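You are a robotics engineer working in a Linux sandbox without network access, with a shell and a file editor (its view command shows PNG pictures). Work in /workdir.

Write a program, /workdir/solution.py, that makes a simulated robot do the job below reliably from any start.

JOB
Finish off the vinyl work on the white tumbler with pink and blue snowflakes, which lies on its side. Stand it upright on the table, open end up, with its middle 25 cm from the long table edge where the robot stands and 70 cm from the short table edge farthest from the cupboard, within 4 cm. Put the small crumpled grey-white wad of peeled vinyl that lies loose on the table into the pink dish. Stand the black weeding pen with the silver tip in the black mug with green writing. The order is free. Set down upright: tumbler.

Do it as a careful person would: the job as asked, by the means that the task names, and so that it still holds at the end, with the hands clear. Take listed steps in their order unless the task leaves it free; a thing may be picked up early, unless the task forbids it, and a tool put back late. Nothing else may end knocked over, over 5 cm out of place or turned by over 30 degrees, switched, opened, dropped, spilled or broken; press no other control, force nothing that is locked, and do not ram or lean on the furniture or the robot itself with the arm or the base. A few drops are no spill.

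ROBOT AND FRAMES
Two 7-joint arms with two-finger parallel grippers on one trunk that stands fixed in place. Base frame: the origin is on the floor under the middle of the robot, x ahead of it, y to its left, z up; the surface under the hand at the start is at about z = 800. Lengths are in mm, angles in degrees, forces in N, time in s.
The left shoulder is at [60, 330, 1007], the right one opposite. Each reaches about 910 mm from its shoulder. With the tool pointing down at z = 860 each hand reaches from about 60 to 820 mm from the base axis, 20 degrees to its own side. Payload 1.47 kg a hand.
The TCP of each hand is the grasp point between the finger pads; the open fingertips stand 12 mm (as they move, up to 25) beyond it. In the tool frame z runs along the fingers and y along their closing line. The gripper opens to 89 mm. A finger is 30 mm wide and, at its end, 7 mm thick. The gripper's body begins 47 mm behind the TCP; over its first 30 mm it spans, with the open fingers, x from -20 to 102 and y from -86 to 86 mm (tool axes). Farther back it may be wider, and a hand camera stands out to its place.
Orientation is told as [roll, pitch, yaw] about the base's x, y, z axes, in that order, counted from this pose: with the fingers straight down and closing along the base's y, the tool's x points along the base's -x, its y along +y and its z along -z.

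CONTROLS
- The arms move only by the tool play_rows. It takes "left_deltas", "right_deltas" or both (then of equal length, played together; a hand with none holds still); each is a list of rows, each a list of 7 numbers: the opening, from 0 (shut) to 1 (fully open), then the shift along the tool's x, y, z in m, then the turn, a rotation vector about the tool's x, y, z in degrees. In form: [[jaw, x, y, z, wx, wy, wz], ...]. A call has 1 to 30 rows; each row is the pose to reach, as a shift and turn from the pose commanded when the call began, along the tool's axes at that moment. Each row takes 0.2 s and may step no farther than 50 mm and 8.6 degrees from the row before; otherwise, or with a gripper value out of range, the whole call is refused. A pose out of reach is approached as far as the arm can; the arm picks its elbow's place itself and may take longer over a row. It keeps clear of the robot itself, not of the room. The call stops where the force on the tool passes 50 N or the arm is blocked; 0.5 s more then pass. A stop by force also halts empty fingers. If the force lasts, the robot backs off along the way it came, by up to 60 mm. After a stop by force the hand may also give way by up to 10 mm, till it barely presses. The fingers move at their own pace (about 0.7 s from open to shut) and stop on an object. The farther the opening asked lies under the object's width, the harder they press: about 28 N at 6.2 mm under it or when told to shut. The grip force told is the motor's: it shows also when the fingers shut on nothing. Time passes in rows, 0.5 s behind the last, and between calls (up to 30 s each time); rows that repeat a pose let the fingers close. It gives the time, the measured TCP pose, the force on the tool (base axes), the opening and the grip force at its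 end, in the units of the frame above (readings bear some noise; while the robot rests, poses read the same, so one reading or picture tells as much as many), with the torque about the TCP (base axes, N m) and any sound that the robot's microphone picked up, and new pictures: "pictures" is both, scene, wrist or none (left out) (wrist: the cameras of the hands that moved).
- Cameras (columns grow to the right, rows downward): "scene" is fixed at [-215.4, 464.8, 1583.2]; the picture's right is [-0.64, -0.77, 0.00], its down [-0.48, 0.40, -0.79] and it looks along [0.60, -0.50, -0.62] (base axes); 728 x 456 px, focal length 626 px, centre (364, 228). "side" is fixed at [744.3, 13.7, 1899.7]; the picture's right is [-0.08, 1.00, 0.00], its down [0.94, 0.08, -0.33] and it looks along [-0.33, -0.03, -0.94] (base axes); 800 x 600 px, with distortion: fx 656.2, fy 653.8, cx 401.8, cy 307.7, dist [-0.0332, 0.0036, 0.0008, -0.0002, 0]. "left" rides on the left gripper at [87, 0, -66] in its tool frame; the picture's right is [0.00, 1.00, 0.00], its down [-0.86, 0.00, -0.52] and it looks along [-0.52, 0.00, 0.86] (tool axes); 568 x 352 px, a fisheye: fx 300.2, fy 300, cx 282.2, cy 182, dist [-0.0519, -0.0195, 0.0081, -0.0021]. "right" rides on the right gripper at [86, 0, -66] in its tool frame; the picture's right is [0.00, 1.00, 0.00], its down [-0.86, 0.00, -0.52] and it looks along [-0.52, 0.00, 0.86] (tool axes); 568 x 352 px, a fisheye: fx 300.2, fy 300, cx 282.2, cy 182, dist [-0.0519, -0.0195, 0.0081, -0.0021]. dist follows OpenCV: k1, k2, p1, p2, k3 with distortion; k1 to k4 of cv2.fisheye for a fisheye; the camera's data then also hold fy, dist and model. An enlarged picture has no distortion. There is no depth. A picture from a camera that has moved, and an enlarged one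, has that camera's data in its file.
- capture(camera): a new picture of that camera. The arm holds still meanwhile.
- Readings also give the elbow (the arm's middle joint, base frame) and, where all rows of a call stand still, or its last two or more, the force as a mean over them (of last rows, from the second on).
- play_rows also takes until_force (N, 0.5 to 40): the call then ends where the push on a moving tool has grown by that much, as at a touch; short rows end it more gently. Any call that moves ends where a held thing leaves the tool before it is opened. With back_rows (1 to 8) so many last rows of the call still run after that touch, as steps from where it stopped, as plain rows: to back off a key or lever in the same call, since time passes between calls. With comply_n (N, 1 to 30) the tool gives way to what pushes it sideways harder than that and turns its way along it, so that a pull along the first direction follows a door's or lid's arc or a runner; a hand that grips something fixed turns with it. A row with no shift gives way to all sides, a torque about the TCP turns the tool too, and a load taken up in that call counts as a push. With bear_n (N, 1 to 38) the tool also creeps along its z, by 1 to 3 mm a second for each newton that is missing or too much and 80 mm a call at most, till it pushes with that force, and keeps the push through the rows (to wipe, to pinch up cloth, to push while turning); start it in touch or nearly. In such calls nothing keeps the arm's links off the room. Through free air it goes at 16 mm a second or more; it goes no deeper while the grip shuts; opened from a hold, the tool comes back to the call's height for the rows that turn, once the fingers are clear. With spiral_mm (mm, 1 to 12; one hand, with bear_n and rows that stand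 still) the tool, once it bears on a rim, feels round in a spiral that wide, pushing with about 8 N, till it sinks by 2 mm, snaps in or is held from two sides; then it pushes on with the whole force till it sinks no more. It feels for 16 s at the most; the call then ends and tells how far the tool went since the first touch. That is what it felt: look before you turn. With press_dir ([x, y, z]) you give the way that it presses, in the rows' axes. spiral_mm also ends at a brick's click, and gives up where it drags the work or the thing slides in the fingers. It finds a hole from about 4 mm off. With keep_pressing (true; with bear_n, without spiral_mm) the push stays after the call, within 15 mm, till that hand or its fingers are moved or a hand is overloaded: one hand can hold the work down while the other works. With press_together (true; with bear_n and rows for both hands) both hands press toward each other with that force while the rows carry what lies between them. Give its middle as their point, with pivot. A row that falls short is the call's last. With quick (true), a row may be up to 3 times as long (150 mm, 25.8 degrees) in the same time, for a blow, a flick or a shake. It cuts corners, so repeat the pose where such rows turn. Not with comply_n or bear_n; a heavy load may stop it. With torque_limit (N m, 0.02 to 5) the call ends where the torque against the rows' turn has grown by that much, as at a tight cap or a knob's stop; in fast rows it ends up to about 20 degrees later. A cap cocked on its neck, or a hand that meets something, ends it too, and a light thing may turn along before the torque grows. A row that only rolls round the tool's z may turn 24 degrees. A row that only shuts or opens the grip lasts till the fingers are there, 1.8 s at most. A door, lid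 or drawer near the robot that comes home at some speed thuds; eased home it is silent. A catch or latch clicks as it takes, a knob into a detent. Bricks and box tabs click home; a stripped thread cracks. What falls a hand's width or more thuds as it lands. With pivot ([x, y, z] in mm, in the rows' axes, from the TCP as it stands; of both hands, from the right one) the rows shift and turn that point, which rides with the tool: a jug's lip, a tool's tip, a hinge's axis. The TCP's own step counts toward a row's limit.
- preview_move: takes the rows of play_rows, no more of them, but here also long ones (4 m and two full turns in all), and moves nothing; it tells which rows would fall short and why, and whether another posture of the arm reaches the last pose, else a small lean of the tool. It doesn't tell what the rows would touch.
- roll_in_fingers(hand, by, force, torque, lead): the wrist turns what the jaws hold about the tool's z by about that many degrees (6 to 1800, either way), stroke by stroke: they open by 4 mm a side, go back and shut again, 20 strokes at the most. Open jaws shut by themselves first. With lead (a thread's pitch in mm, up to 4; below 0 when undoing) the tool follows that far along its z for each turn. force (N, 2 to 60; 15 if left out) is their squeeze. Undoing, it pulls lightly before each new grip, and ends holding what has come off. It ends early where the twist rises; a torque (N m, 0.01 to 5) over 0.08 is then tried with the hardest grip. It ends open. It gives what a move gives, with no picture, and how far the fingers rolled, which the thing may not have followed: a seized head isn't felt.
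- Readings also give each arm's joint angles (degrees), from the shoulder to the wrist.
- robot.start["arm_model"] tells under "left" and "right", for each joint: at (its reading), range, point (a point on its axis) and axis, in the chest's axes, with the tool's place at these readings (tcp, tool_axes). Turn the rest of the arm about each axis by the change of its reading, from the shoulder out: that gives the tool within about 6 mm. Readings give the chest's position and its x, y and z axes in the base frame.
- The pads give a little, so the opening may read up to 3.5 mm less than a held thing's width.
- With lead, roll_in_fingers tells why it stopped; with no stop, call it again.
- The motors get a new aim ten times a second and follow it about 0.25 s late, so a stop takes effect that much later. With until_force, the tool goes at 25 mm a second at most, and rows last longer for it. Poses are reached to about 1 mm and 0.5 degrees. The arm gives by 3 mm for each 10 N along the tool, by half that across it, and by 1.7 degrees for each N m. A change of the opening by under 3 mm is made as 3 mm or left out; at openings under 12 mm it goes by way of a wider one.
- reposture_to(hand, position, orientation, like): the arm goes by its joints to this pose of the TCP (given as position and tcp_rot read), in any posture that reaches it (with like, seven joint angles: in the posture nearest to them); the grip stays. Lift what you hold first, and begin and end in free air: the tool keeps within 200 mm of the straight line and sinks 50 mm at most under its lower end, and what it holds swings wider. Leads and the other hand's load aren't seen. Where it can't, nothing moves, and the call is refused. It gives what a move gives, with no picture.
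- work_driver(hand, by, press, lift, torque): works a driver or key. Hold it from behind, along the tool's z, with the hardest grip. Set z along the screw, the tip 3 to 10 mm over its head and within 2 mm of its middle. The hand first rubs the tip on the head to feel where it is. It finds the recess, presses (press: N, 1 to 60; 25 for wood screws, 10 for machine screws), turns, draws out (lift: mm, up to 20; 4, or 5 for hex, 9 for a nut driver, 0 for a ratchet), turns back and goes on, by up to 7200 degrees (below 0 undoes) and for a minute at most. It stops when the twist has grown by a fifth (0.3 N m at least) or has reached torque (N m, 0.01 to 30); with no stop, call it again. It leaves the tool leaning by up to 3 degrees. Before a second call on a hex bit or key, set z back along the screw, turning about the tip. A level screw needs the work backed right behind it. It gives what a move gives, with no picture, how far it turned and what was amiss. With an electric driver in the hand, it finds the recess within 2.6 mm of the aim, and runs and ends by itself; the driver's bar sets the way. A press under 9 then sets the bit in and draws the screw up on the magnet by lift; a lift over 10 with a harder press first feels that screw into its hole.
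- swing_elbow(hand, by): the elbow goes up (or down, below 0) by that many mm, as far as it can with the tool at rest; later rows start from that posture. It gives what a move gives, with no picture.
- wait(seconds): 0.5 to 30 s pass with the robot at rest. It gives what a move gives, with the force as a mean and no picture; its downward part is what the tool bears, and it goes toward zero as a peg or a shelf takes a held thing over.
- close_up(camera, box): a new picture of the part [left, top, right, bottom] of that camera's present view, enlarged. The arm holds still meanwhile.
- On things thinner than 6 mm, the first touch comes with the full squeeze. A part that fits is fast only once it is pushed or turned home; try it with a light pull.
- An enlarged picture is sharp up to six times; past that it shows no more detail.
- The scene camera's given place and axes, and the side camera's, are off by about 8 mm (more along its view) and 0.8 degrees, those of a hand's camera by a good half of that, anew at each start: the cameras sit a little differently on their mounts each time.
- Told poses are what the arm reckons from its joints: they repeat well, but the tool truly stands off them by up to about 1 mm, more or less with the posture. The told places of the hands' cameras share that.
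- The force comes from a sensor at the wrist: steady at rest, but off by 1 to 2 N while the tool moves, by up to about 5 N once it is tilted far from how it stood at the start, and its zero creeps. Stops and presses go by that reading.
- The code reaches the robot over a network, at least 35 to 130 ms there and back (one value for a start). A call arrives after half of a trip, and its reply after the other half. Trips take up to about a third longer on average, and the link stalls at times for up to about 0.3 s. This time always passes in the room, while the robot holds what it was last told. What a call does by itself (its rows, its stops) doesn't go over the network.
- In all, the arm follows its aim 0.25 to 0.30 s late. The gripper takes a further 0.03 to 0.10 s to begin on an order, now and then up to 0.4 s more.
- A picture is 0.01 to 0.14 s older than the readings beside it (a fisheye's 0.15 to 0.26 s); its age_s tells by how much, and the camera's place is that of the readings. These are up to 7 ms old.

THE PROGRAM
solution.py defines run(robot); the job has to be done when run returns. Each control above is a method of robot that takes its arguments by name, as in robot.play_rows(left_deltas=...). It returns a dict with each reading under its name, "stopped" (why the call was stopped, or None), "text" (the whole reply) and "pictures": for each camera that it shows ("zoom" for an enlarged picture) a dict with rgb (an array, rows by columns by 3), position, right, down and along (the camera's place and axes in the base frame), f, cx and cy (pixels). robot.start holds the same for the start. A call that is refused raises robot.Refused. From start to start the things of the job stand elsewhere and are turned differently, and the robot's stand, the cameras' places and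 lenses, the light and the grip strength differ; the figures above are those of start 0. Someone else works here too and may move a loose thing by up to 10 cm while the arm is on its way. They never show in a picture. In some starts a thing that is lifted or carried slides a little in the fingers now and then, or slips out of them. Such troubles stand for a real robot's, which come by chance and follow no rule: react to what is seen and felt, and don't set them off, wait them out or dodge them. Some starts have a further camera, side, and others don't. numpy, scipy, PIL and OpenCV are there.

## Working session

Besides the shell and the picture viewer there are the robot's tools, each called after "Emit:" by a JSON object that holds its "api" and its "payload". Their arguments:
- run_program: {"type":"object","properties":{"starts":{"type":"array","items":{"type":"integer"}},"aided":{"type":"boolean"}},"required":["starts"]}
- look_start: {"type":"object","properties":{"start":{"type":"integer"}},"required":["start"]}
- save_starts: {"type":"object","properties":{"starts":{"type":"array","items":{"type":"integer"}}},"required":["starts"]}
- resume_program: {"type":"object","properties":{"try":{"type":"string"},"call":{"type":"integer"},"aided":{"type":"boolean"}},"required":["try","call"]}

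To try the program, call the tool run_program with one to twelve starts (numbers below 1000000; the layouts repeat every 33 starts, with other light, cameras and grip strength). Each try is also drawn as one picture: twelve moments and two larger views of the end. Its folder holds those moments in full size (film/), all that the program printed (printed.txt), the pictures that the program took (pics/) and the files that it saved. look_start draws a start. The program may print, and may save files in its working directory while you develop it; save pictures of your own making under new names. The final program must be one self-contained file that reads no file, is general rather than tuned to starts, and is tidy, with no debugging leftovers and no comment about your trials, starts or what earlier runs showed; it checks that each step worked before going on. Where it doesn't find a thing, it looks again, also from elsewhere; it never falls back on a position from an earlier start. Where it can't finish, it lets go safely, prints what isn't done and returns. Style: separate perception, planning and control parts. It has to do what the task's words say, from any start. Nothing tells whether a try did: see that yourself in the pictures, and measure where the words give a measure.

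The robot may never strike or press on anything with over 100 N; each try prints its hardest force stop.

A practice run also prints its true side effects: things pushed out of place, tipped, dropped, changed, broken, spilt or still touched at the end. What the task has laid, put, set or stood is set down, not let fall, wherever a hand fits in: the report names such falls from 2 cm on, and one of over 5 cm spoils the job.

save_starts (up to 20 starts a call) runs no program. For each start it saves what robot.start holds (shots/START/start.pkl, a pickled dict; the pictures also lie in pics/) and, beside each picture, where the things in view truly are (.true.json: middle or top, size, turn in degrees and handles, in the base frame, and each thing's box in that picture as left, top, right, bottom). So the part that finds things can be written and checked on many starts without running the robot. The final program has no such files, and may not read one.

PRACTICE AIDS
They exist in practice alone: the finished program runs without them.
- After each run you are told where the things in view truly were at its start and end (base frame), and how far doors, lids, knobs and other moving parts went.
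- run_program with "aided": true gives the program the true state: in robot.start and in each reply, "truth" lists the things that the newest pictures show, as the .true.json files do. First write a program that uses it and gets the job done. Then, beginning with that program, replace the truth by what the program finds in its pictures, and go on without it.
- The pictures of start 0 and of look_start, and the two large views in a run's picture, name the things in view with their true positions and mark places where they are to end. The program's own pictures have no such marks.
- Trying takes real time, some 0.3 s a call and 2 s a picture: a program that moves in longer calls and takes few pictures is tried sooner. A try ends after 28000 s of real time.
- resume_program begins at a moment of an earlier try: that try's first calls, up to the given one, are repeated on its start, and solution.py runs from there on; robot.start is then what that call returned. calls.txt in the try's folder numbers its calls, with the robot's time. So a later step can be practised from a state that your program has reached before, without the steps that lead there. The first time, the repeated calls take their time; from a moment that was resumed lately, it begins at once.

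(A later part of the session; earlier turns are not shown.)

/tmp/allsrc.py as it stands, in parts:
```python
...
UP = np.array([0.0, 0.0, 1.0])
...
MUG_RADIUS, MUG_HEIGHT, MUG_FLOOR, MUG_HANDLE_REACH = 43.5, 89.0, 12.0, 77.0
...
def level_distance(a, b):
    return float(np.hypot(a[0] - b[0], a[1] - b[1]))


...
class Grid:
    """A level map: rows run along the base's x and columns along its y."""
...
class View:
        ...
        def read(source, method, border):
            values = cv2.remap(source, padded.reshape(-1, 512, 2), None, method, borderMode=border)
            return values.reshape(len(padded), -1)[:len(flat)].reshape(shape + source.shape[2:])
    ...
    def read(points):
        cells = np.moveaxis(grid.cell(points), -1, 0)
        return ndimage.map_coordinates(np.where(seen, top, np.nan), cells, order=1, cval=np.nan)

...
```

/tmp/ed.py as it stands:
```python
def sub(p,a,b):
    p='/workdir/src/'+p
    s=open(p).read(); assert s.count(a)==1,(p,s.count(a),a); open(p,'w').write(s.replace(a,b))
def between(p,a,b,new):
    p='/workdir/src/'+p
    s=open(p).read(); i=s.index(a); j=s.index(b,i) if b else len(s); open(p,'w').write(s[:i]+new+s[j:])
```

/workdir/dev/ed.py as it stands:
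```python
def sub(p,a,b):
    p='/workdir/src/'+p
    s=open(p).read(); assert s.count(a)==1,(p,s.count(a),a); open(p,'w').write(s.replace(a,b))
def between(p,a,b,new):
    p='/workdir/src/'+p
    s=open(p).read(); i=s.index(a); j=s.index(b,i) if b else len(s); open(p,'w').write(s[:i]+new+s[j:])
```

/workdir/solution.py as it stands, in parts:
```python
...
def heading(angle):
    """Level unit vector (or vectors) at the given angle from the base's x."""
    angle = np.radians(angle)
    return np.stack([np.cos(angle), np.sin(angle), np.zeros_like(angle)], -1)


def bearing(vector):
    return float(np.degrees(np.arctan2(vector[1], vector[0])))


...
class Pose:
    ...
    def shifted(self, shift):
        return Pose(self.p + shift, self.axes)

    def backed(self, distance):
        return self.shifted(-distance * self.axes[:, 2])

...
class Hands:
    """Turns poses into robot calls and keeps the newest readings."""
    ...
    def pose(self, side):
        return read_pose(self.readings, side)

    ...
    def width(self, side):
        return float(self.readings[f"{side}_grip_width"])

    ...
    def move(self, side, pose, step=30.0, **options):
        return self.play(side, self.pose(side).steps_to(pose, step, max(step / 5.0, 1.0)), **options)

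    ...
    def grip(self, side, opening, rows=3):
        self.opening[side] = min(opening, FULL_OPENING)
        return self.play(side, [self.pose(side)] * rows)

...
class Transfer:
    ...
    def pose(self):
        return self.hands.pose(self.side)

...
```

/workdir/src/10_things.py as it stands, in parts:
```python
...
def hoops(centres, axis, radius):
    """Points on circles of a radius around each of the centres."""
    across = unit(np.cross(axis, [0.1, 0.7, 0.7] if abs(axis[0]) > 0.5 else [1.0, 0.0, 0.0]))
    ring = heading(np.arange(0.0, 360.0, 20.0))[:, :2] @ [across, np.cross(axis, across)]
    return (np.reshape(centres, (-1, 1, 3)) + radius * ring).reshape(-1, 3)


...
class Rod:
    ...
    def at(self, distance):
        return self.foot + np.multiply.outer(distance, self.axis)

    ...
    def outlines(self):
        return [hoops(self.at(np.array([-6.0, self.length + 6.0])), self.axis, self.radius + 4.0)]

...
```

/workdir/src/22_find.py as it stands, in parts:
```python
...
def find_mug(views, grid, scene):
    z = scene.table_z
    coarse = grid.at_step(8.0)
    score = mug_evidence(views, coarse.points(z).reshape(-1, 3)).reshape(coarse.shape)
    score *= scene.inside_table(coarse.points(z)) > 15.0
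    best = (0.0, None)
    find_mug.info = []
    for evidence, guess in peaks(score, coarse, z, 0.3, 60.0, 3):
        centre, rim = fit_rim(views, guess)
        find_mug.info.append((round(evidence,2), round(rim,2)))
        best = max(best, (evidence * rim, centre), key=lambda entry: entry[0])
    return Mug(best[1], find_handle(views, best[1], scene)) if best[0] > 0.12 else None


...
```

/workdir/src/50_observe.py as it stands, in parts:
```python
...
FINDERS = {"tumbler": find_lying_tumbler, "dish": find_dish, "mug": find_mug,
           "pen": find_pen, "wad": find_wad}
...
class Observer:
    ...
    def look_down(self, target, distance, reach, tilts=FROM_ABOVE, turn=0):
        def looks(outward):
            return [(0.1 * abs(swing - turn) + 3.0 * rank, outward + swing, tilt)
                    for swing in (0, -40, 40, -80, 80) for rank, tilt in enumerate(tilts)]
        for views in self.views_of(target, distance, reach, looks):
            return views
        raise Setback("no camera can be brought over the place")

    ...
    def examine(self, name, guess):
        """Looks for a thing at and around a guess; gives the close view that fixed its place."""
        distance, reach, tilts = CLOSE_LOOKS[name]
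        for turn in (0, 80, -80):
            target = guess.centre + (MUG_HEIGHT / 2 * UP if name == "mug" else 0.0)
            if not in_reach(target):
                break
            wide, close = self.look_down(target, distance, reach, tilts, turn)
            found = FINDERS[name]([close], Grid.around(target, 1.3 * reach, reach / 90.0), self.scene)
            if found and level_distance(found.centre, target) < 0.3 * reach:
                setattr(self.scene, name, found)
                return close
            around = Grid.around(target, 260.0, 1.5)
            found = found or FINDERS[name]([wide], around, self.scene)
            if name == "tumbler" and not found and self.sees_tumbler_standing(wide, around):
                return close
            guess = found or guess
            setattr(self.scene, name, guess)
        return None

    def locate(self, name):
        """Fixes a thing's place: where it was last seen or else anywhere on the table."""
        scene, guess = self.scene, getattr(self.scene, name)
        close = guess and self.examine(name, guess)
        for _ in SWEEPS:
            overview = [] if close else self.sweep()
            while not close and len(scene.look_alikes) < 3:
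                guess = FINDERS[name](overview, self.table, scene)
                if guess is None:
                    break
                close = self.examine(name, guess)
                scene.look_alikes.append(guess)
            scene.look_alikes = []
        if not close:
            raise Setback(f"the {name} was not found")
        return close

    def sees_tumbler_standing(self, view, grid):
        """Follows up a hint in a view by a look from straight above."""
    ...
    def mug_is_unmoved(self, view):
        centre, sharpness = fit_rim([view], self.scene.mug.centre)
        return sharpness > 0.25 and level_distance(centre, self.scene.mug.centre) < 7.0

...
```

```bash
cd /workdir && cat > /tmp/e.py <<'EOF'
exec(open('/workdir/dev/ed.py').read())
sub('22_find.py','if best[0] > 0.12 else None','if best[0] > 0.16 else None')
sub('50_observe.py','sharpness > 0.25 and','sharpness > 0.33 and')
sub('10_things.py','''        return [hoops(self.at(np.array([-6.0, self.length + 6.0])), self.axis, self.radius + 4.0)]''','''        margin = 4.0 + 0.35 * self.radius
        ends = self.at(np.array([-margin, self.length + margin]))
        return [hoops(ends, self.axis, self.radius + 4.0)]''')
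between('50_observe.py','        for turn in (0, 80, -80):','    def locate','''        turns = [0, 80, -80]
        for _ in range(5):
            target = guess.centre + (MUG_HEIGHT / 2 * UP if name == "mug" else 0.0)
            try:
                wide, close = self.look_down(target, distance, reach, tilts, turns[0])
            except Setback:
                break
            found = FINDERS[name]([close], Grid.around(target, 1.3 * reach, reach / 90.0), self.scene)
            if found and level_distance(found.centre, target) < 0.3 * reach:
                setattr(self.scene, name, found)
                return close
            around = Grid.around(target, 260.0, 1.5)
            found = found or FINDERS[name]([wide], around, self.scene)
            if name == "tumbler" and not found and self.sees_tumbler_standing(wide, around):
                return close
            if not found or level_distance(found.centre, target) < 0.3 * reach:
                turns.pop(0)
            guess = found or guess
            setattr(self.scene, name, guess)
            if not turns:
                break
        return None

''')
EOF
python3 /tmp/e.py; for d in runs/01[012]*; do echo $d $(grep -A7 'carry_to_place -> .*o32' $d/trace.txt | grep -E 'carry_to|IN pen|lower' | tail -4 | sed 's/carry_to_place -> Put P\[[^]]*\]//; s/lower_to_touch.*->/touch/; s/o32.0//; s/ [0-9.]*s$//' ) $(grep 'VIEW.*check/pen/is_in_place ' $d/trace.txt | tail -1 | grep -o 'pen\[.*' | cut -d' ' -f1,2); done | cut -c6-
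```

```text
010_start0 x-120 z-120 t66 IN pen [-43.7 0.9 24.2] tilt 161 z 828.0 IN pen [-43.2 1.1 23.7] tilt 162 z 810.0 touch -3.31 pen[224,-371,874]-174/161 mug[232,-333,844]-161/0
011_start0 x-120 z-120 t66 IN pen [-43. 1.5 24.8] tilt 162 z 826.0 IN pen [-42.9 0.6 24.6] tilt 162 z 810.0 touch -2.62 pen[224,-371,873]-177/161 mug[232,-333,844]-161/0
011_start1 x105 z105 t66 IN pen [-43.4 0.6 25.6] tilt 164 z 822.0 IN pen [-44.5 1.2 25.6] tilt 164 z 810.0 touch 1.92 pen[259,-443,861]51/138 mug[250,-459,844]-43/0
011_start2 x-45 z-45 t66 IN pen [-41.3 0.3 25.6] tilt 162 z 824.0 IN pen [-41.8 1.1 24.9] tilt 162 z 810.0 touch -0.312 pen[318,-165,873]-108/160 mug[310,-161,844]38/0
011_start3 x-105 z-105 t66 IN pen [-41.8 0.5 26. ] tilt 162 z 826.0 IN pen [-41.6 0.5 25.5] tilt 161 z 810.0 touch -2.48 pen[378,-238,861]-176/138 mug[370,-220,844]-149/0
011_start4 IN pen [-41.8 1. 24.7] tilt 170 z 826.0 IN pen [-41.9 0.8 24.4] tilt 170 z 806.0 touch None IN pen [-123.1 1.1 115.6] tilt 93 z 798.0 pen[203,-346,808]135/90 mug[355,-337,844]-135/0
011_start5 x-75 z-75 t66 IN pen [-26. 1. 24.9] tilt 162 z 823.0 IN pen [-26.1 0.9 25. ] tilt 162 z 810.0 touch 0.94 pen[312,-266,874]-139/162 mug[321,-247,844]71/0
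012_start4 x-45 z-45 t74 IN pen [-42.6 1.4 24.9] tilt 170 z 824.0 IN pen [-43. 0.9 24.7] tilt 170 z 811.0 touch -0.177 pen[368,-354,862]-114/138 mug[355,-336,844]-135/0
012_start5 x105 z105 t66 IN pen [-40.4 1.2 27.2] tilt 162 z 825.0 IN pen [-40.5 1.3 26.6] tilt 162 z 809.0 touch -1.45 pen[301,-213,871]159/156 mug[321,-244,844]69/0
012_start6 x-120 z-120 t66 IN pen [-42.6 1.4 23.2] tilt 162 z 826.0 IN pen [-42.2 1. 22.6] tilt 162 z 810.0 touch -1.4 pen[233,-400,873]178/160 mug[242,-362,844]-164/0
012_start7 x150 z150 t66 IN pen [-44.7 0.1 25.8] tilt 162 z 822.0 IN pen [-44.5 -0.2 25.7] tilt 162 z 810.0 touch 2.03 pen[295,-411,862]91/138 mug[287,-402,844]-134/0
012_start8 x-75 z-75 t66 IN pen [-43.4 0.6 23.5] tilt 162 z 823.0 IN pen [-43.4 0.5 23.9] tilt 162 z 810.0 touch 0.941 pen[362,-258,873]-134/160 mug[368,-222,844]132/0
012_start9 x-30 z-30 t74 IN pen [-42.3 1.8 24. ] tilt 170 z 828.0 IN pen [-42.4 1.8 23.3] tilt 170 z 811.0 touch -2.56 pen[459,-369,875]-80/167 mug[420,-358,844]-70/0
```

```bash
cd /workdir && for d in 012_start7 011_start3 012_start4; do grep -A12 'carry_to_place -> .*o32' runs/$d/trace.txt | cut -c1-110 | grep -v IN; done; cp solution.py /tmp/sol_dev.py; cat > exp/rel.py <<'EOF'


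import sys
def run(robot):
    h=Hands(robot); side='left' if 9<h.width('left')<16 else 'right'; h.opening[side]=0.
    def show(tag):
        t=[t for t in h.readings['truth'] if t['name']=='weeding pen']
        print(tag,h.readings[side+'_ft_force'],h.width(side),t and (t[0]['centre'],t[0]['tilt']))
    h.grip(side,0.); show('touch')
    if MODE>=1: h.move(side,h.pose(side).shifted(1.0*UP)); show('up')
    for _ in range(2): h.grip(side,h.width(side)+3.5); show('ease')
    h.grip(side,32.); show('open')
    for k in range(3): h.move(side,h.pose(side).backed(15.),15.); show('back')
    h.move(side,h.pose(side).shifted(90*UP),15.); show('up')
MODE=0
EOF
cat src/*.py exp/rel.py > solution.py
```

```text
carry_to_place -> Put P[ 283.  -405.   923.1] x150 z150 t66 o32.0  14.8s
  # 131 201.9 play r 13 [283.3, -405.0, 937.4] F [0.6, -0.1, -0.1] w 12.9 22.2 
  # 132 205.4 play r 22 [283.4, -404.7, 925.1] F [0.4, 0.5, 0.5] w 12.9 21.7 stopped in row 15 (right hand): t
lower_to_touch right P[ 283.  -405.   923.1] x150 z150 t66 -> 2.03  10.8s
  # 133 206.9 play r 3 [283.3, -404.7, 925.1] F [0.0, 0.3, -0.2] w 16.7 0.2 
  # 134 208.1 play r 3 [283.3, -404.7, 925.1] F [0.0, 0.4, -0.2] w 19.7 0.0 
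  # 135 209.6 play r 3 [283.3, -404.8, 925.1] F [0.2, 0.4, 0.0] w 32.0 0.0 
  # 136 212.0 play r 9 [318.9, -425.4, 1033.6] F [0.4, 0.5, -0.1] w 32.0 0.0 
  # 138 216.9 play r 20 [308.1, -418.0, 1057.9] F [0.5, 0.4, 0.1] w 31.6 0.0 
  # 139 218.2 play r 3 [306.3, -417.1, 1062.7] F [0.0, 0.4, 0.0] w 32.0 0.0 
  # 140 219.8 play r 3 [306.3, -417.1, 1062.6] F [0.0, 0.2, -0.3] w 88.7 0.0 
carry_to_place -> Put P[ 374.6 -251.9  924.9] x-105 z-105 t66 o32.0  7.8s
  # 146 217.9 play l 13 [374.0, -251.6, 937.8] F [0.1, -0.3, 0.2] w 12.1 28.0 
  # 147 222.6 play l 20 [374.1, -252.2, 922.4] F [0.2, -0.6, 0.6] w 12.1 28.0 stopped in row 20 (left hand): t
lower_to_touch left P[ 374.6 -251.9  924.9] x-105 z-105 t66 -> -2.48  10.1s
  # 148 224.1 play l 3 [374.5, -251.4, 921.9] F [0.3, -0.3, -0.2] w 15.6 0.1 
  # 149 225.3 play l 3 [374.5, -251.4, 922.0] F [0.3, -0.3, 0.0] w 18.7 0.1 
  # 150 226.8 play l 3 [374.5, -251.4, 921.9] F [0.2, -0.3, -0.1] w 31.6 0.0 
  # 151 229.6 play l 10 [385.6, -211.7, 1030.7] F [0.2, -0.1, 0.0] w 31.6 0.1 
  # 153 232.1 play l 7 [410.7, -207.1, 1059.1] F [-0.1, -0.3, 0.1] w 31.6 0.2 
  # 154 233.8 play l 3 [410.5, -207.1, 1059.3] F [0.0, -0.4, 0.1] w 88.9 0.1 
VIEW 29 left check/pen/is_in_place bler[638,163,837]-112/90 wad[387,76,810]-103/0 dish[402,85,815]40/0 pen[378
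carry_to_place -> Put P[ 376.  -358.   923.4] x-45 z-45 t74 o32.0  7.1s
  # 203 265.6 play l 13 [376.2, -357.3, 936.8] F [-3.0, -0.6, -2.9] w 12.5 27.6 
  # 204 269.7 play l 21 [376.4, -358.1, 923.2] F [-2.6, -0.6, -1.8] w 12.5 27.9 stopped in row 18 (left hand):
lower_to_touch left P[ 376.  -358.   923.4] x-45 z-45 t74 -> -0.177  11.4s
  # 205 271.1 play l 3 [376.4, -358.1, 923.2] F [-2.7, -0.6, -2.3] w 15.9 0.1 
  # 206 272.2 play l 3 [376.4, -358.1, 923.2] F [-2.7, -0.6, -2.2] w 19.1 0.1 
  # 207 273.6 play l 3 [376.4, -358.1, 923.2] F [-2.7, -0.6, -2.3] w 31.9 0.1 
  # 208 276.4 play l 9 [345.5, -327.1, 1025.8] F [-2.7, -0.6, -2.2] w 31.9 0.0 
  # 210 278.2 play l 5 [328.0, -254.6, 1131.5] F [-2.5, -0.5, -2.3] w 31.9 0.0 
  # 211 282.8 repo l 0 [340.9, 599.9, 1139.5] F [-0.4, -0.1, -0.2] w 31.9 0.0 
  # 213 284.7 play l 6 [339.3, 599.5, 1140.9] F [-0.7, 0.1, 0.0] w 31.9 0.1 
```

Emit:
{"api": "resume_program", "payload": {"try": "012_start7", "call": 132, "aided": true}}

```text
start 7: the program ran to its end; ended at 215 s after 8 calls; force stops 0; side effects: none; picture: runs/013_start7/film.png
truly, at the start (base frame, mm): snowflake tumbler middle [688.0, 63.0, 837.0], turned -112.0 degrees; vinyl wad middle [457.0, -63.0, 806.0], turned 64.0 degrees; scrap dish middle [605.0, -184.0, 815.0], turned -6.0 degrees; weeding pen middle [298.0, -91.0, 807.0], turned -90.0 degrees; steel mug middle [287.0, -402.0, 844.0], turned -134.0 degrees; epoxy cup middle [535.0, 550.0, 831.0], turned -90.0 degrees; weeding pen button middle [365.0, -90.0, 806.0], slid to -0.0 (shut 0.0, open 5.0); resin ball middle [552.0, 379.0, 823.0], turned -90.0 degrees; epoxy brush middle [515.0, 740.0, 804.0], turned -87.0 degrees; heat gun switch middle [689.0, 635.0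, 857.0], turned to -12.0 degrees (shut -12.0, open 12.0); eye bolt middle [600.0, 384.0, 808.0], turned 100.0 degrees; heat gun middle [663.0, 635.0, 827.0], turned -90.0 degrees; vinyl wad middle [620.0, -185.0, 811.0], turned -6.0 degrees; tool tray middle [659.0, 404.0, 804.0], turned -77.0 degrees; resin ball middle [670.0, 373.0, 826.0], turned -90.0 degrees
truly, at the end (base frame, mm): snowflake tumbler middle [688.0, 63.0, 837.0], turned -112.0 degrees; vinyl wad middle [591.0, -184.0, 810.0], turned 92.0 degrees; scrap dish middle [605.0, -184.0, 815.0], turned -6.0 degrees; weeding pen middle [296.0, -410.0, 861.0], turned 95.0 degrees; steel mug middle [287.0, -402.0, 844.0], turned -134.0 degrees; weeding pen button middle [255.0, -388.0, 910.0], slid to -0.0 (shut 0.0, open 5.0); vinyl squeegee middle [540.0, -501.0, 805.0], turned -82.0 degrees; tumbler cradle middle [595.0, -370.0, 821.0], turned -90.0 degrees; epoxy cup middle [535.0, 550.0, 831.0], turned -90.0 degrees; paint brush middle [595.0, -580.0, 804.0], turned -2.0 degrees; epoxy brush middle [515.0, 740.0, 804.0], turned -87.0 degrees; resin ball middle [552.0, 379.0, 823.0], turned -90.0 degrees; vinyl wad middle [620.0, -185.0, 811.0], turned -6.0 degrees
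truly, parts that move: weeding pen button slides from 0 (shut) to 5 (open) mm: -0 at the start, -0 to -0 on the way, -0 at the end; heat gun switch turns from -12 (shut) to 12 (open) degrees: -12 at the start, -12 to -12 on the way, -12 at the end
touch [0.2, 0.3, -0.1] 12.9 ([279.0, -402.0, 874.0], 162)
ease [0.1, -0.1, -0.2] 16.7 ([296.0, -410.0, 861.0], 138)
ease [0.4, 0.0, -0.2] 19.7 ([296.0, -410.0, 861.0], 138)
open [0.1, 0.3, -0.2] 32.0 ([296.0, -410.0, 861.0], 138)
back [0.2, 0.4, -0.1] 32.0 ([296.0, -410.0, 861.0], 138)
back [0.1, 0.7, 0.0] 32.0 ([296.0, -410.0, 861.0], 138)
back [0.1, -0.1, -0.2] 32.0 ([296.0, -410.0, 861.0], 138)
up [0.0, 1.0, 0.0] 32.0 ([296.0, -410.0, 861.0], 138)
```

```bash
cd /workdir && cat > exp/rel.py <<'EOF'


def run(robot):
    h=Hands(robot); side='left' if 9<h.width('left')<16 else 'right'; h.opening[side]=0.
    def show(tag):
        t=[t for t in h.readings['truth'] if t['name']=='weeding pen']; m=[t for t in h.readings['truth'] if t['name']=='steel mug']
        print(tag,h.readings[side+'_ft_force'],h.width(side),t and (t[0]['centre'],t[0]['tilt'],t[0]['foot_top_z']),m and m[0]['centre'])
    h.grip(side,0.); show('touch')
    f=heading(bearing(h.pose(side).axes[:,2]))
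    h.move(side,h.pose(side).shifted(0.7*UP)); show('up')
    for k in range(5): h.move(side,h.pose(side).shifted(2*f),1.); show('side')
    for _ in range(2): h.grip(side,h.width(side)+3.5); show('ease')
    h.grip(side,32.); show('open')
    h.move(side,h.pose(side).backed(45.),15.); show('back')
    h.move(side,h.pose(side).shifted(90*UP),15.); show('up')
EOF
cat src/*.py exp/rel.py > solution.py
```

```text
(no output)
```

Emit:
{"api": "resume_program", "payload": {"try": "012_start7", "call": 132, "aided": true}}

```text
start 7: the program ran to its end; ended at 221 s after 12 calls; force stops 0; side effects: none; picture: runs/014_start7/film.png
truly, at the start (base frame, mm): snowflake tumbler middle [688.0, 63.0, 837.0], turned -112.0 degrees; vinyl wad middle [457.0, -63.0, 806.0], turned 64.0 degrees; scrap dish middle [605.0, -184.0, 815.0], turned -6.0 degrees; weeding pen middle [298.0, -91.0, 807.0], turned -90.0 degrees; steel mug middle [287.0, -402.0, 844.0], turned -134.0 degrees; epoxy cup middle [535.0, 550.0, 831.0], turned -90.0 degrees; weeding pen button middle [365.0, -90.0, 806.0], slid to -0.0 (shut 0.0, open 5.0); resin ball middle [552.0, 379.0, 823.0], turned -90.0 degrees; epoxy brush middle [515.0, 740.0, 804.0], turned -87.0 degrees; heat gun switch middle [689.0, 635.0, 857.0], turned to -12.0 degrees (shut -12.0, open 12.0); eye bolt middle [600.0, 384.0, 808.0], turned 100.0 degrees; heat gun middle [663.0, 635.0, 827.0], turned -90.0 degrees; vinyl wad middle [620.0, -185.0, 811.0], turned -6.0 degrees; tool tray middle [659.0, 404.0, 804.0], turned -77.0 degrees; resin ball middle [670.0, 373.0, 826.0], turned -90.0 degrees
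truly, at the end (base frame, mm): snowflake tumbler middle [688.0, 63.0, 837.0], turned -112.0 degrees; vinyl wad middle [591.0, -184.0, 810.0], turned 92.0 degrees; scrap dish middle [605.0, -184.0, 815.0], turned -6.0 degrees; weeding pen middle [271.0, -397.0, 874.0], turned 96.0 degrees; steel mug middle [281.0, -400.0, 844.0], turned -139.0 degrees; weeding pen button middle [251.0, -387.0, 937.0], slid to -0.0 (shut 0.0, open 5.0); vinyl squeegee middle [540.0, -501.0, 805.0], turned -82.0 degrees; tumbler cradle middle [595.0, -370.0, 821.0], turned -90.0 degrees; epoxy cup middle [535.0, 550.0, 831.0], turned -90.0 degrees; paint brush middle [595.0, -580.0, 804.0], turned -2.0 degrees; epoxy brush middle [515.0, 740.0, 804.0], turned -87.0 degrees; resin ball middle [552.0, 379.0, 823.0], turned -90.0 degrees; vinyl wad middle [620.0, -185.0, 811.0], turned -6.0 degrees
truly, parts that move: weeding pen button slides from 0 (shut) to 5 (open) mm: -0 at the start, -0 to -0 on the way, -0 at the end; heat gun switch turns from -12 (shut) to 12 (open) degrees: -12 at the start, -12 to -12 on the way, -12 at the end
touch [0.2, 0.2, -0.1] 12.9 ([279.0, -402.0, 874.0], 162, [810.0, 938.0]) [287.0, -402.0, 844.0]
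up [0.1, -0.1, -0.7] 12.9 ([279.0, -402.0, 875.0], 162, [811.0, 939.0]) [287.0, -402.0, 844.0]
side [0.0, 0.1, -0.2] 12.9 ([277.0, -402.0, 875.0], 162, [811.0, 939.0]) [287.0, -402.0, 844.0]
side [0.8, 0.1, 0.1] 12.9 ([275.0, -400.0, 875.0], 162, [811.0, 938.0]) [287.0, -402.0, 844.0]
side [1.1, -0.1, 0.5] 12.9 ([274.0, -399.0, 875.0], 162, [811.0, 939.0]) [285.0, -401.0, 845.0]
side [1.2, 0.2, 0.0] 12.9 ([272.0, -398.0, 875.0], 162, [811.0, 939.0]) [283.0, -401.0, 845.0]
side [0.8, 0.2, -0.1] 12.9 ([271.0, -397.0, 875.0], 162, [811.0, 939.0]) [281.0, -400.0, 844.0]
ease [0.2, 0.0, 0.0] 16.7 ([271.0, -397.0, 874.0], 162, [810.0, 938.0]) [281.0, -400.0, 844.0]
ease [0.0, 0.1, -0.1] 19.7 ([271.0, -397.0, 874.0], 162, [810.0, 938.0]) [281.0, -400.0, 844.0]
open [0.2, 0.1, -0.2] 31.6 ([271.0, -397.0, 874.0], 162, [810.0, 938.0]) [281.0, -400.0, 844.0]
back [-0.1, 0.4, -0.2] 31.6 ([271.0, -397.0, 874.0], 162, [810.0, 938.0]) [281.0, -400.0, 844.0]
up [-0.3, 0.7, -0.3] 31.6 ([271.0, -397.0, 874.0], 162, [810.0, 938.0]) [281.0, -400.0, 844.0]
```

```bash
cd /workdir && ls && wc -l src/*.py && cat src/00_head.py src/10_things.py src/30_arm.py
```

```text
dev
exp
lib_dev.py
pics
runs
shots
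solution.py
src
start0
trace.txt
   136 src/00_head.py
   176 src/10_things.py
   200 src/20_view.py
   119 src/21_table.py
   185 src/22_find.py
   186 src/23_rods.py
    54 src/24_clutter.py
    78 src/25_checks.py
    88 src/30_arm.py
    61 src/31_room.py
   361 src/32_plan.py
   149 src/40_control.py
   231 src/50_observe.py
   243 src/51_job.py
  2267 total
"""Finish the vinyl work: wad into the dish, pen into the mug, tumbler upright.

Parts: geometry helpers, perception (pictures to things), planning (things to
hand poses), control (hand poses to robot calls) and the job that ties them.
Lengths are in mm and angles in degrees, in the robot's base frame.
"""
import itertools
from dataclasses import dataclass, field

import cv2
import numpy as np
from scipy import ndimage
from scipy.optimize import least_squares
from scipy.spatial.transform import Rotation

SIDES = ("left", "right")
UP = np.array([0.0, 0.0, 1.0])

# The job.
FROM_LONG_EDGE = 250.0
FROM_SHORT_EDGE = 700.0
GOAL_TOLERANCE = 40.0

# The things.
NOMINAL_TABLE_Z = 800.0
TUMBLER_RADIUS, TUMBLER_LENGTH = 37.0, 205.0
TUMBLER_WRAP = 213.0  # with the vinyl that stands over its bottom
DISH_RADIUS, DISH_HEIGHT, DISH_FLOOR_RADIUS, DISH_FLOOR = 54.0, 30.0, 33.0, 4.0
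MUG_RADIUS, MUG_HEIGHT, MUG_FLOOR, MUG_HANDLE_REACH = 43.5, 89.0, 12.0, 77.0
PEN_RADIUS, PEN_LENGTH, PEN_CONE = 6.0, 137.0, 24.0
WAD_RADIUS, WAD_HEIGHT = 8.5, 12.0

# The part of the room that is mapped, and the part in which the things are looked for.
SURVEY_LOW, SURVEY_HIGH = (100.0, -800.0), (980.0, 1150.0)
REACH_LOW, REACH_HIGH = (130.0, -700.0), (860.0, 700.0)
LEFT_SHOULDER, DOWNWARD_REACH = (60.0, 330.0), 750.0

# The hand.
FULL_OPENING = 88.8
TOOL_DOWN = np.diag([-1.0, 1.0, -1.0])
CAMERA_PLACE = np.array([87.0, 0.0, -66.0])
CAMERA_TILT = 31.0


# ---------------------------------------------------------------------------
# Geometry
# ---------------------------------------------------------------------------

def other_side(side):
    return "right" if side == "left" else "left"


def unit(vector):
    vector = np.asarray(vector, float)
    return vector / np.linalg.norm(vector)


def heading(angle):
    """Level unit vector (or vectors) at the given angle from the base's x."""
    angle = np.radians(angle)
    return np.stack([np.cos(angle), np.sin(angle), np.zeros_like(angle)], -1)


def bearing(vector):
    return float(np.degrees(np.arctan2(vector[1], vector[0])))


def wrap(angle):
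    return (angle + 180.0) % 360.0 - 180.0


def level_distance(a, b):
    return float(np.hypot(a[0] - b[0], a[1] - b[1]))


def at_height(point, z):
    return np.array([point[0], point[1], z], float)


def in_reach(points):
    x, y = LEFT_SHOULDER
    return np.hypot(points[..., 0] - x, np.abs(points[..., 1]) - y) < DOWNWARD_REACH


def turn_about(axis, angle):
    return cv2.Rodrigues(np.asarray(axis, float) * np.radians(angle))[0]


def turn_between(first, second):
    """Rotation vector (degrees, base axes) that takes one frame to the other."""
    return Rotation.from_matrix(second @ first.T).as_rotvec(degrees=True)


def tool_axes(yaw, tilt=0.0):
    """Fingers down with the camera toward `yaw`, then tipped toward the camera."""
    return turn_about(UP, yaw + 180.0) @ turn_about([0, 1, 0], tilt) @ TOOL_DOWN


@dataclass
class Pose:
    """Place and axes (as columns) of a tool."""
    p: np.ndarray
    axes: np.ndarray

    def shifted(self, shift):
        return Pose(self.p + shift, self.axes)

    def backed(self, distance):
        return self.shifted(-distance * self.axes[:, 2])

    def to_base(self, points):
        return self.p + np.asarray(points) @ self.axes.T

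    def to_tool(self, points):
        return (np.asarray(points) - self.p) @ self.axes

    def distance_to(self, other):
        return float(np.linalg.norm(other.p - self.p))

    def angle_to(self, other):
        return float(np.linalg.norm(turn_between(self.axes, other.axes)))

    def steps_to(self, other, length, angle):
        """Poses along the straight way to `other`, no farther apart than given."""
        shift, turn = other.p - self.p, turn_between(self.axes, other.axes)
        count = max(1, int(np.ceil(max(np.linalg.norm(shift) / length,
                                       np.linalg.norm(turn) / angle))))
        return [Pose(self.p + shift * k / count, turn_about(turn, k / count) @ self.axes)
                for k in range(1, count + 1)]


def read_pose(readings, side):
    turn = Rotation.from_euler("xyz", readings[f"{side}_tcp_rot"], degrees=True)
    return Pose(np.array(readings[f"{side}_position"], float), turn.as_matrix() @ TOOL_DOWN)


# ---------------------------------------------------------------------------
# What is known of the table and the things on it
# ---------------------------------------------------------------------------

def hoops(centres, axis, radius):
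    """Points on circles of a radius around each of the centres."""
    across = unit(np.cross(axis, [0.1, 0.7, 0.7] if abs(axis[0]) > 0.5 else [1.0, 0.0, 0.0]))
    ring = heading(np.arange(0.0, 360.0, 20.0))[:, :2] @ [across, np.cross(axis, across)]
    return (np.reshape(centres, (-1, 1, 3)) + radius * ring).reshape(-1, 3)


@dataclass
class Rod:
    """The tumbler or the pen: `axis` runs from the end that is to stand."""
    foot: np.ndarray
    axis: np.ndarray
    length: float
    radius: float

    def at(self, distance):
        return self.foot + np.multiply.outer(distance, self.axis)

    @property
    def centre(self):
        return self.at(self.length / 2)

    @property
    def lowest(self):
        ends = self.at(np.array([0.0, self.length]))
        return ends[:, 2].min() - self.radius * np.hypot(*self.axis[:2])

    @property
    def stands(self):
        return abs(self.axis[2]) > 0.7

    def reversed(self):
        return Rod(self.at(self.length), -self.axis, self.length, self.radius)

    def lying_on(self, table_z):
        """Where it would lie if it fell straight down."""
        axis = heading(bearing(self.axis))
        centre = at_height(self.centre, table_z + self.radius)
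        return Rod(centre - self.length / 2 * axis, axis, self.length, self.radius)

    def centred(self):
        """In a tool's frame: as the closing fingers line it up between them."""
        return Rod(self.foot * [1, 0, 1], unit(self.axis * [1, 0, 1]), self.length, self.radius)

    def in_tool(self, pose):
        return Rod(pose.to_tool(self.foot), self.axis @ pose.axes, self.length, self.radius)

    def in_base(self, pose):
        return Rod(pose.to_base(self.foot), pose.axes @ self.axis, self.length, self.radius)

    def spheres(self):
        count = int(self.length / self.radius) + 1
        centres = self.at(np.linspace(self.radius, self.length - self.radius, count))
        return np.c_[centres, np.full(count, self.radius)]

    def outlines(self):
        margin = 4.0 + 0.35 * self.radius
        ends = self.at(np.array([-margin, self.length + margin]))
        return [hoops(ends, self.axis, self.radius + 4.0)]

    def distance(self, points):
        along = (points - self.foot) @ self.axis
        beside = np.linalg.norm(points - self.at(along), axis=-1) - self.radius
        beyond = np.abs(along - self.length / 2) - self.length / 2
        return np.where((beside < 0) | (beyond < 0), np.maximum(beside, beyond),
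                        np.hypot(beside, beyond))


def wall_distance(points, centre, low, high):
    """Distance to a round wall that runs from `low` to `high` (radius, height)."""
    offset = points - centre
    section = np.stack([np.hypot(offset[..., 0], offset[..., 1]), offset[..., 2]], -1) - low
    span = np.subtract(high, low)
    share = np.clip(section @ span / (span @ span), 0.0, 1.0)
    return np.linalg.norm(section - share[..., None] * span, axis=-1)


@dataclass
class Wad:
    centre: np.ndarray

    def outlines(self):
        return [hoops(self.centre, UP, WAD_RADIUS + 3.0)]

    def distance(self, points):
        return np.linalg.norm(points - self.centre, axis=-1) - WAD_RADIUS


@dataclass
class Dish:
    """`centre` lies on the table; `scraps` are the wads that lie in the dish."""
    centre: np.ndarray
    scraps: list = field(default_factory=list)

    def moved_to(self, centre):
        return Dish(centre, [Wad(scrap.centre + centre - self.centre) for scrap in self.scraps])

    def outlines(self):
        return [np.vstack([hoops(self.centre, UP, DISH_FLOOR_RADIUS + 4.0),
                           hoops(self.centre + DISH_HEIGHT * UP, UP, DISH_RADIUS + 4.0)])]

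    def distance(self, points):
        wall = wall_distance(points, self.centre, (DISH_FLOOR_RADIUS, 1.0),
                             (DISH_RADIUS - 1.0, DISH_HEIGHT - 1.0)) - 1.0
        return np.min([wall] + [scrap.distance(points) for scrap in self.scraps], axis=0)


@dataclass
class Mug:
    """`centre` lies on the table; `handle` is the handle's bearing, if it was seen."""
    centre: np.ndarray
    handle: float = None

    def outlines(self):
        parts = [hoops([self.centre, self.centre + MUG_HEIGHT * UP], UP, MUG_RADIUS + 4.0)]
        if self.handle is not None:
            bow = [self.centre + reach * heading(self.handle) + height * UP
                   for reach in (MUG_RADIUS, MUG_HANDLE_REACH - 8.0) for height in (15.0, 80.0)]
            parts.append(hoops(bow, UP, 11.0))
        return parts

    def distance(self, points):
        radius = MUG_RADIUS - 2.0
        wall = wall_distance(points, self.centre, (radius, 0.0), (radius, MUG_HEIGHT - 2.0)) - 2.0
        radius = MUG_HANDLE_REACH - 16.0
        if self.handle is None:
            handle = wall_distance(points, self.centre, (radius, 0.0), (radius, 66.0)) - 16.0
        else:
            foot = self.centre + radius * heading(self.handle)
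            handle = wall_distance(points, foot, (0.0, 0.0), (0.0, 66.0)) - 16.0
        return np.minimum(wall, handle)


@dataclass
class Scene:
    """All that is known; a thing that has not been found is None."""
    table_z: float = NOMINAL_TABLE_Z
    long_edge: tuple = None
    short_edge: tuple = None
    clutter: object = None
    tumbler: Rod = None
    pen: Rod = None
    wad: Wad = None
    dish: Dish = None
    mug: Mug = None
    look_alikes: list = field(default_factory=list)

    def inside_table(self, points):
        """Distance from the nearer of the known edges (inward normal, offset)."""
        depths = [points @ edge[0] - edge[1] for edge in (self.long_edge, self.short_edge) if edge]
        return np.min(depths + [np.full(np.shape(points)[:-1], 1e3)], axis=0)

    def tumbler_goal(self):
        normals = np.array([self.long_edge[0][:2], self.short_edge[0][:2]])
        offsets = [self.long_edge[1] + FROM_LONG_EDGE, self.short_edge[1] + FROM_SHORT_EDGE]
        return at_height(np.linalg.solve(normals, offsets), self.table_z)

    def put_in_place(self, name, thing):
        """Notes the room that a thing takes up once it is where the job wants it."""
        if name == "wad":
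            self.wad = None
        elif name == "pen":
            self.pen = Rod(self.mug.centre, UP, MUG_FLOOR + PEN_LENGTH, MUG_RADIUS + 20.0)
        else:
            self.tumbler = Rod(at_height(thing.foot, self.table_z), UP, thing.length, thing.radius)

    def things(self, without=None):
        names = ("tumbler", "pen", "wad", "dish", "mug")
        return [getattr(self, name) for name in names
                if name != without and getattr(self, name) is not None]


# ---------------------------------------------------------------------------
# Planning: the arm and the room
# ---------------------------------------------------------------------------

class Arm:
    """Kinematic model of one arm."""

    def __init__(self, start, side):
        model = start["arm_model"][side]
        chest = np.array(start["chest axes"], float)
        origin = np.array(start["chest position"], float)
        self.known = np.array(model["at"], float)
        self.limits = np.array(model["range"], float)
        self.points = origin + np.array(model["point"]) @ chest
        self.axes = np.array([unit(axis) for axis in np.array(model["axis"]) @ chest])
        self.tool = Pose(origin + np.array(model["tcp"]) @ chest,
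                         (np.array(model["tool_axes"]) @ chest).T)
        self.shoulder = self.points[0]

    def forward(self, joints):
        """The tool's pose and each joint's point and axis."""
        turn, shift = np.eye(3), np.zeros(3)
        points, axes = np.empty((7, 3)), np.empty((7, 3))
        for k in range(7):
            points[k], axes[k] = turn @ self.points[k] + shift, turn @ self.axes[k]
            turn = turn @ turn_about(self.axes[k], joints[k] - self.known[k])
            shift = points[k] - turn @ self.points[k]
        return Pose(turn @ self.tool.p + shift, turn @ self.tool.axes), points, axes

    def solve(self, pose, joints, rounds=8, fixed=None):
        """Joint angles for the pose, by the least change from `joints`."""
        joints = np.array(joints, float)
        for _ in range(rounds):
            now, points, axes = self.forward(joints)
            miss = np.r_[(pose.p - now.p) / 300.0, np.radians(turn_between(now.axes, pose.axes))]
            size = np.linalg.norm(miss)
            if size < 2e-3:
                return joints
            jacobian = np.vstack([np.cross(axes, now.p - points).T / 300.0, axes.T])
            if fixed is not None:
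                jacobian[:, fixed] = 0.0
            miss *= min(1.0, 0.5 / size)
            joints += np.degrees(jacobian.T @ np.linalg.solve(
                jacobian @ jacobian.T + 1e-3 * np.eye(6), miss))
        return None

    def room(self, joints):
        """Degrees left to a joint limit, a folded or stretched elbow or a straight wrist."""
        return float(min((joints - self.limits[:, 0]).min(), (self.limits[:, 1] - joints).min(),
                         174.0 - joints[3], joints[3] - 26.0, joints[5] - 12.0))

    def may_reach(self, pose):
        """A quick test that rules out what is far beyond the arm."""
        return np.linalg.norm(pose.backed(245.0).p - self.shoulder) < 725.0

    def posture(self, pose):
        """The elbow-up posture for a pose, or None where it is out of reach."""
        if not self.may_reach(pose):
            return None
        joints = np.array([0.0, -10.0, 0.0, 100.0, 0.0, 80.0, 0.0])
        joints[0] = bearing(pose.backed(245.0).p - self.shoulder) * np.sign(self.axes[0, 2])
        now, _, axes = self.forward(joints)
        joints[6] = turn_between(now.axes, pose.axes) @ axes[6]
        joints = self.solve(pose, joints, rounds=30, fixed=2)
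        if joints is None:
            return None
        joints[[0, 4, 6]] = wrap(joints[[0, 4, 6]])
        return joints if self.room(joints) > 4.0 else None

    def follow(self, joints, poses):
        """Postures along a dense path, or None where the arm can't follow it."""
        postures = []
        for pose in poses:
            joints = self.solve(pose, joints)
            if joints is None or self.room(joints) < 4.0:
                return None
            postures.append(joints)
        return postures

    def spheres(self, joints):
        """Rows of x, y, z and radius that cover the arm, from the wrist to the shoulder."""
        _, points, _ = self.forward(joints)
        along = np.linspace(0.0, 1.0, 5)[:, None]
        forearm = points[4] + along * (points[3] - points[4])
        upper_arm = points[3] + along[1:4] * (self.shoulder - points[3])
        return np.c_[np.vstack([forearm, upper_arm]), [90.0] * 5 + [70.0] * 3]
```

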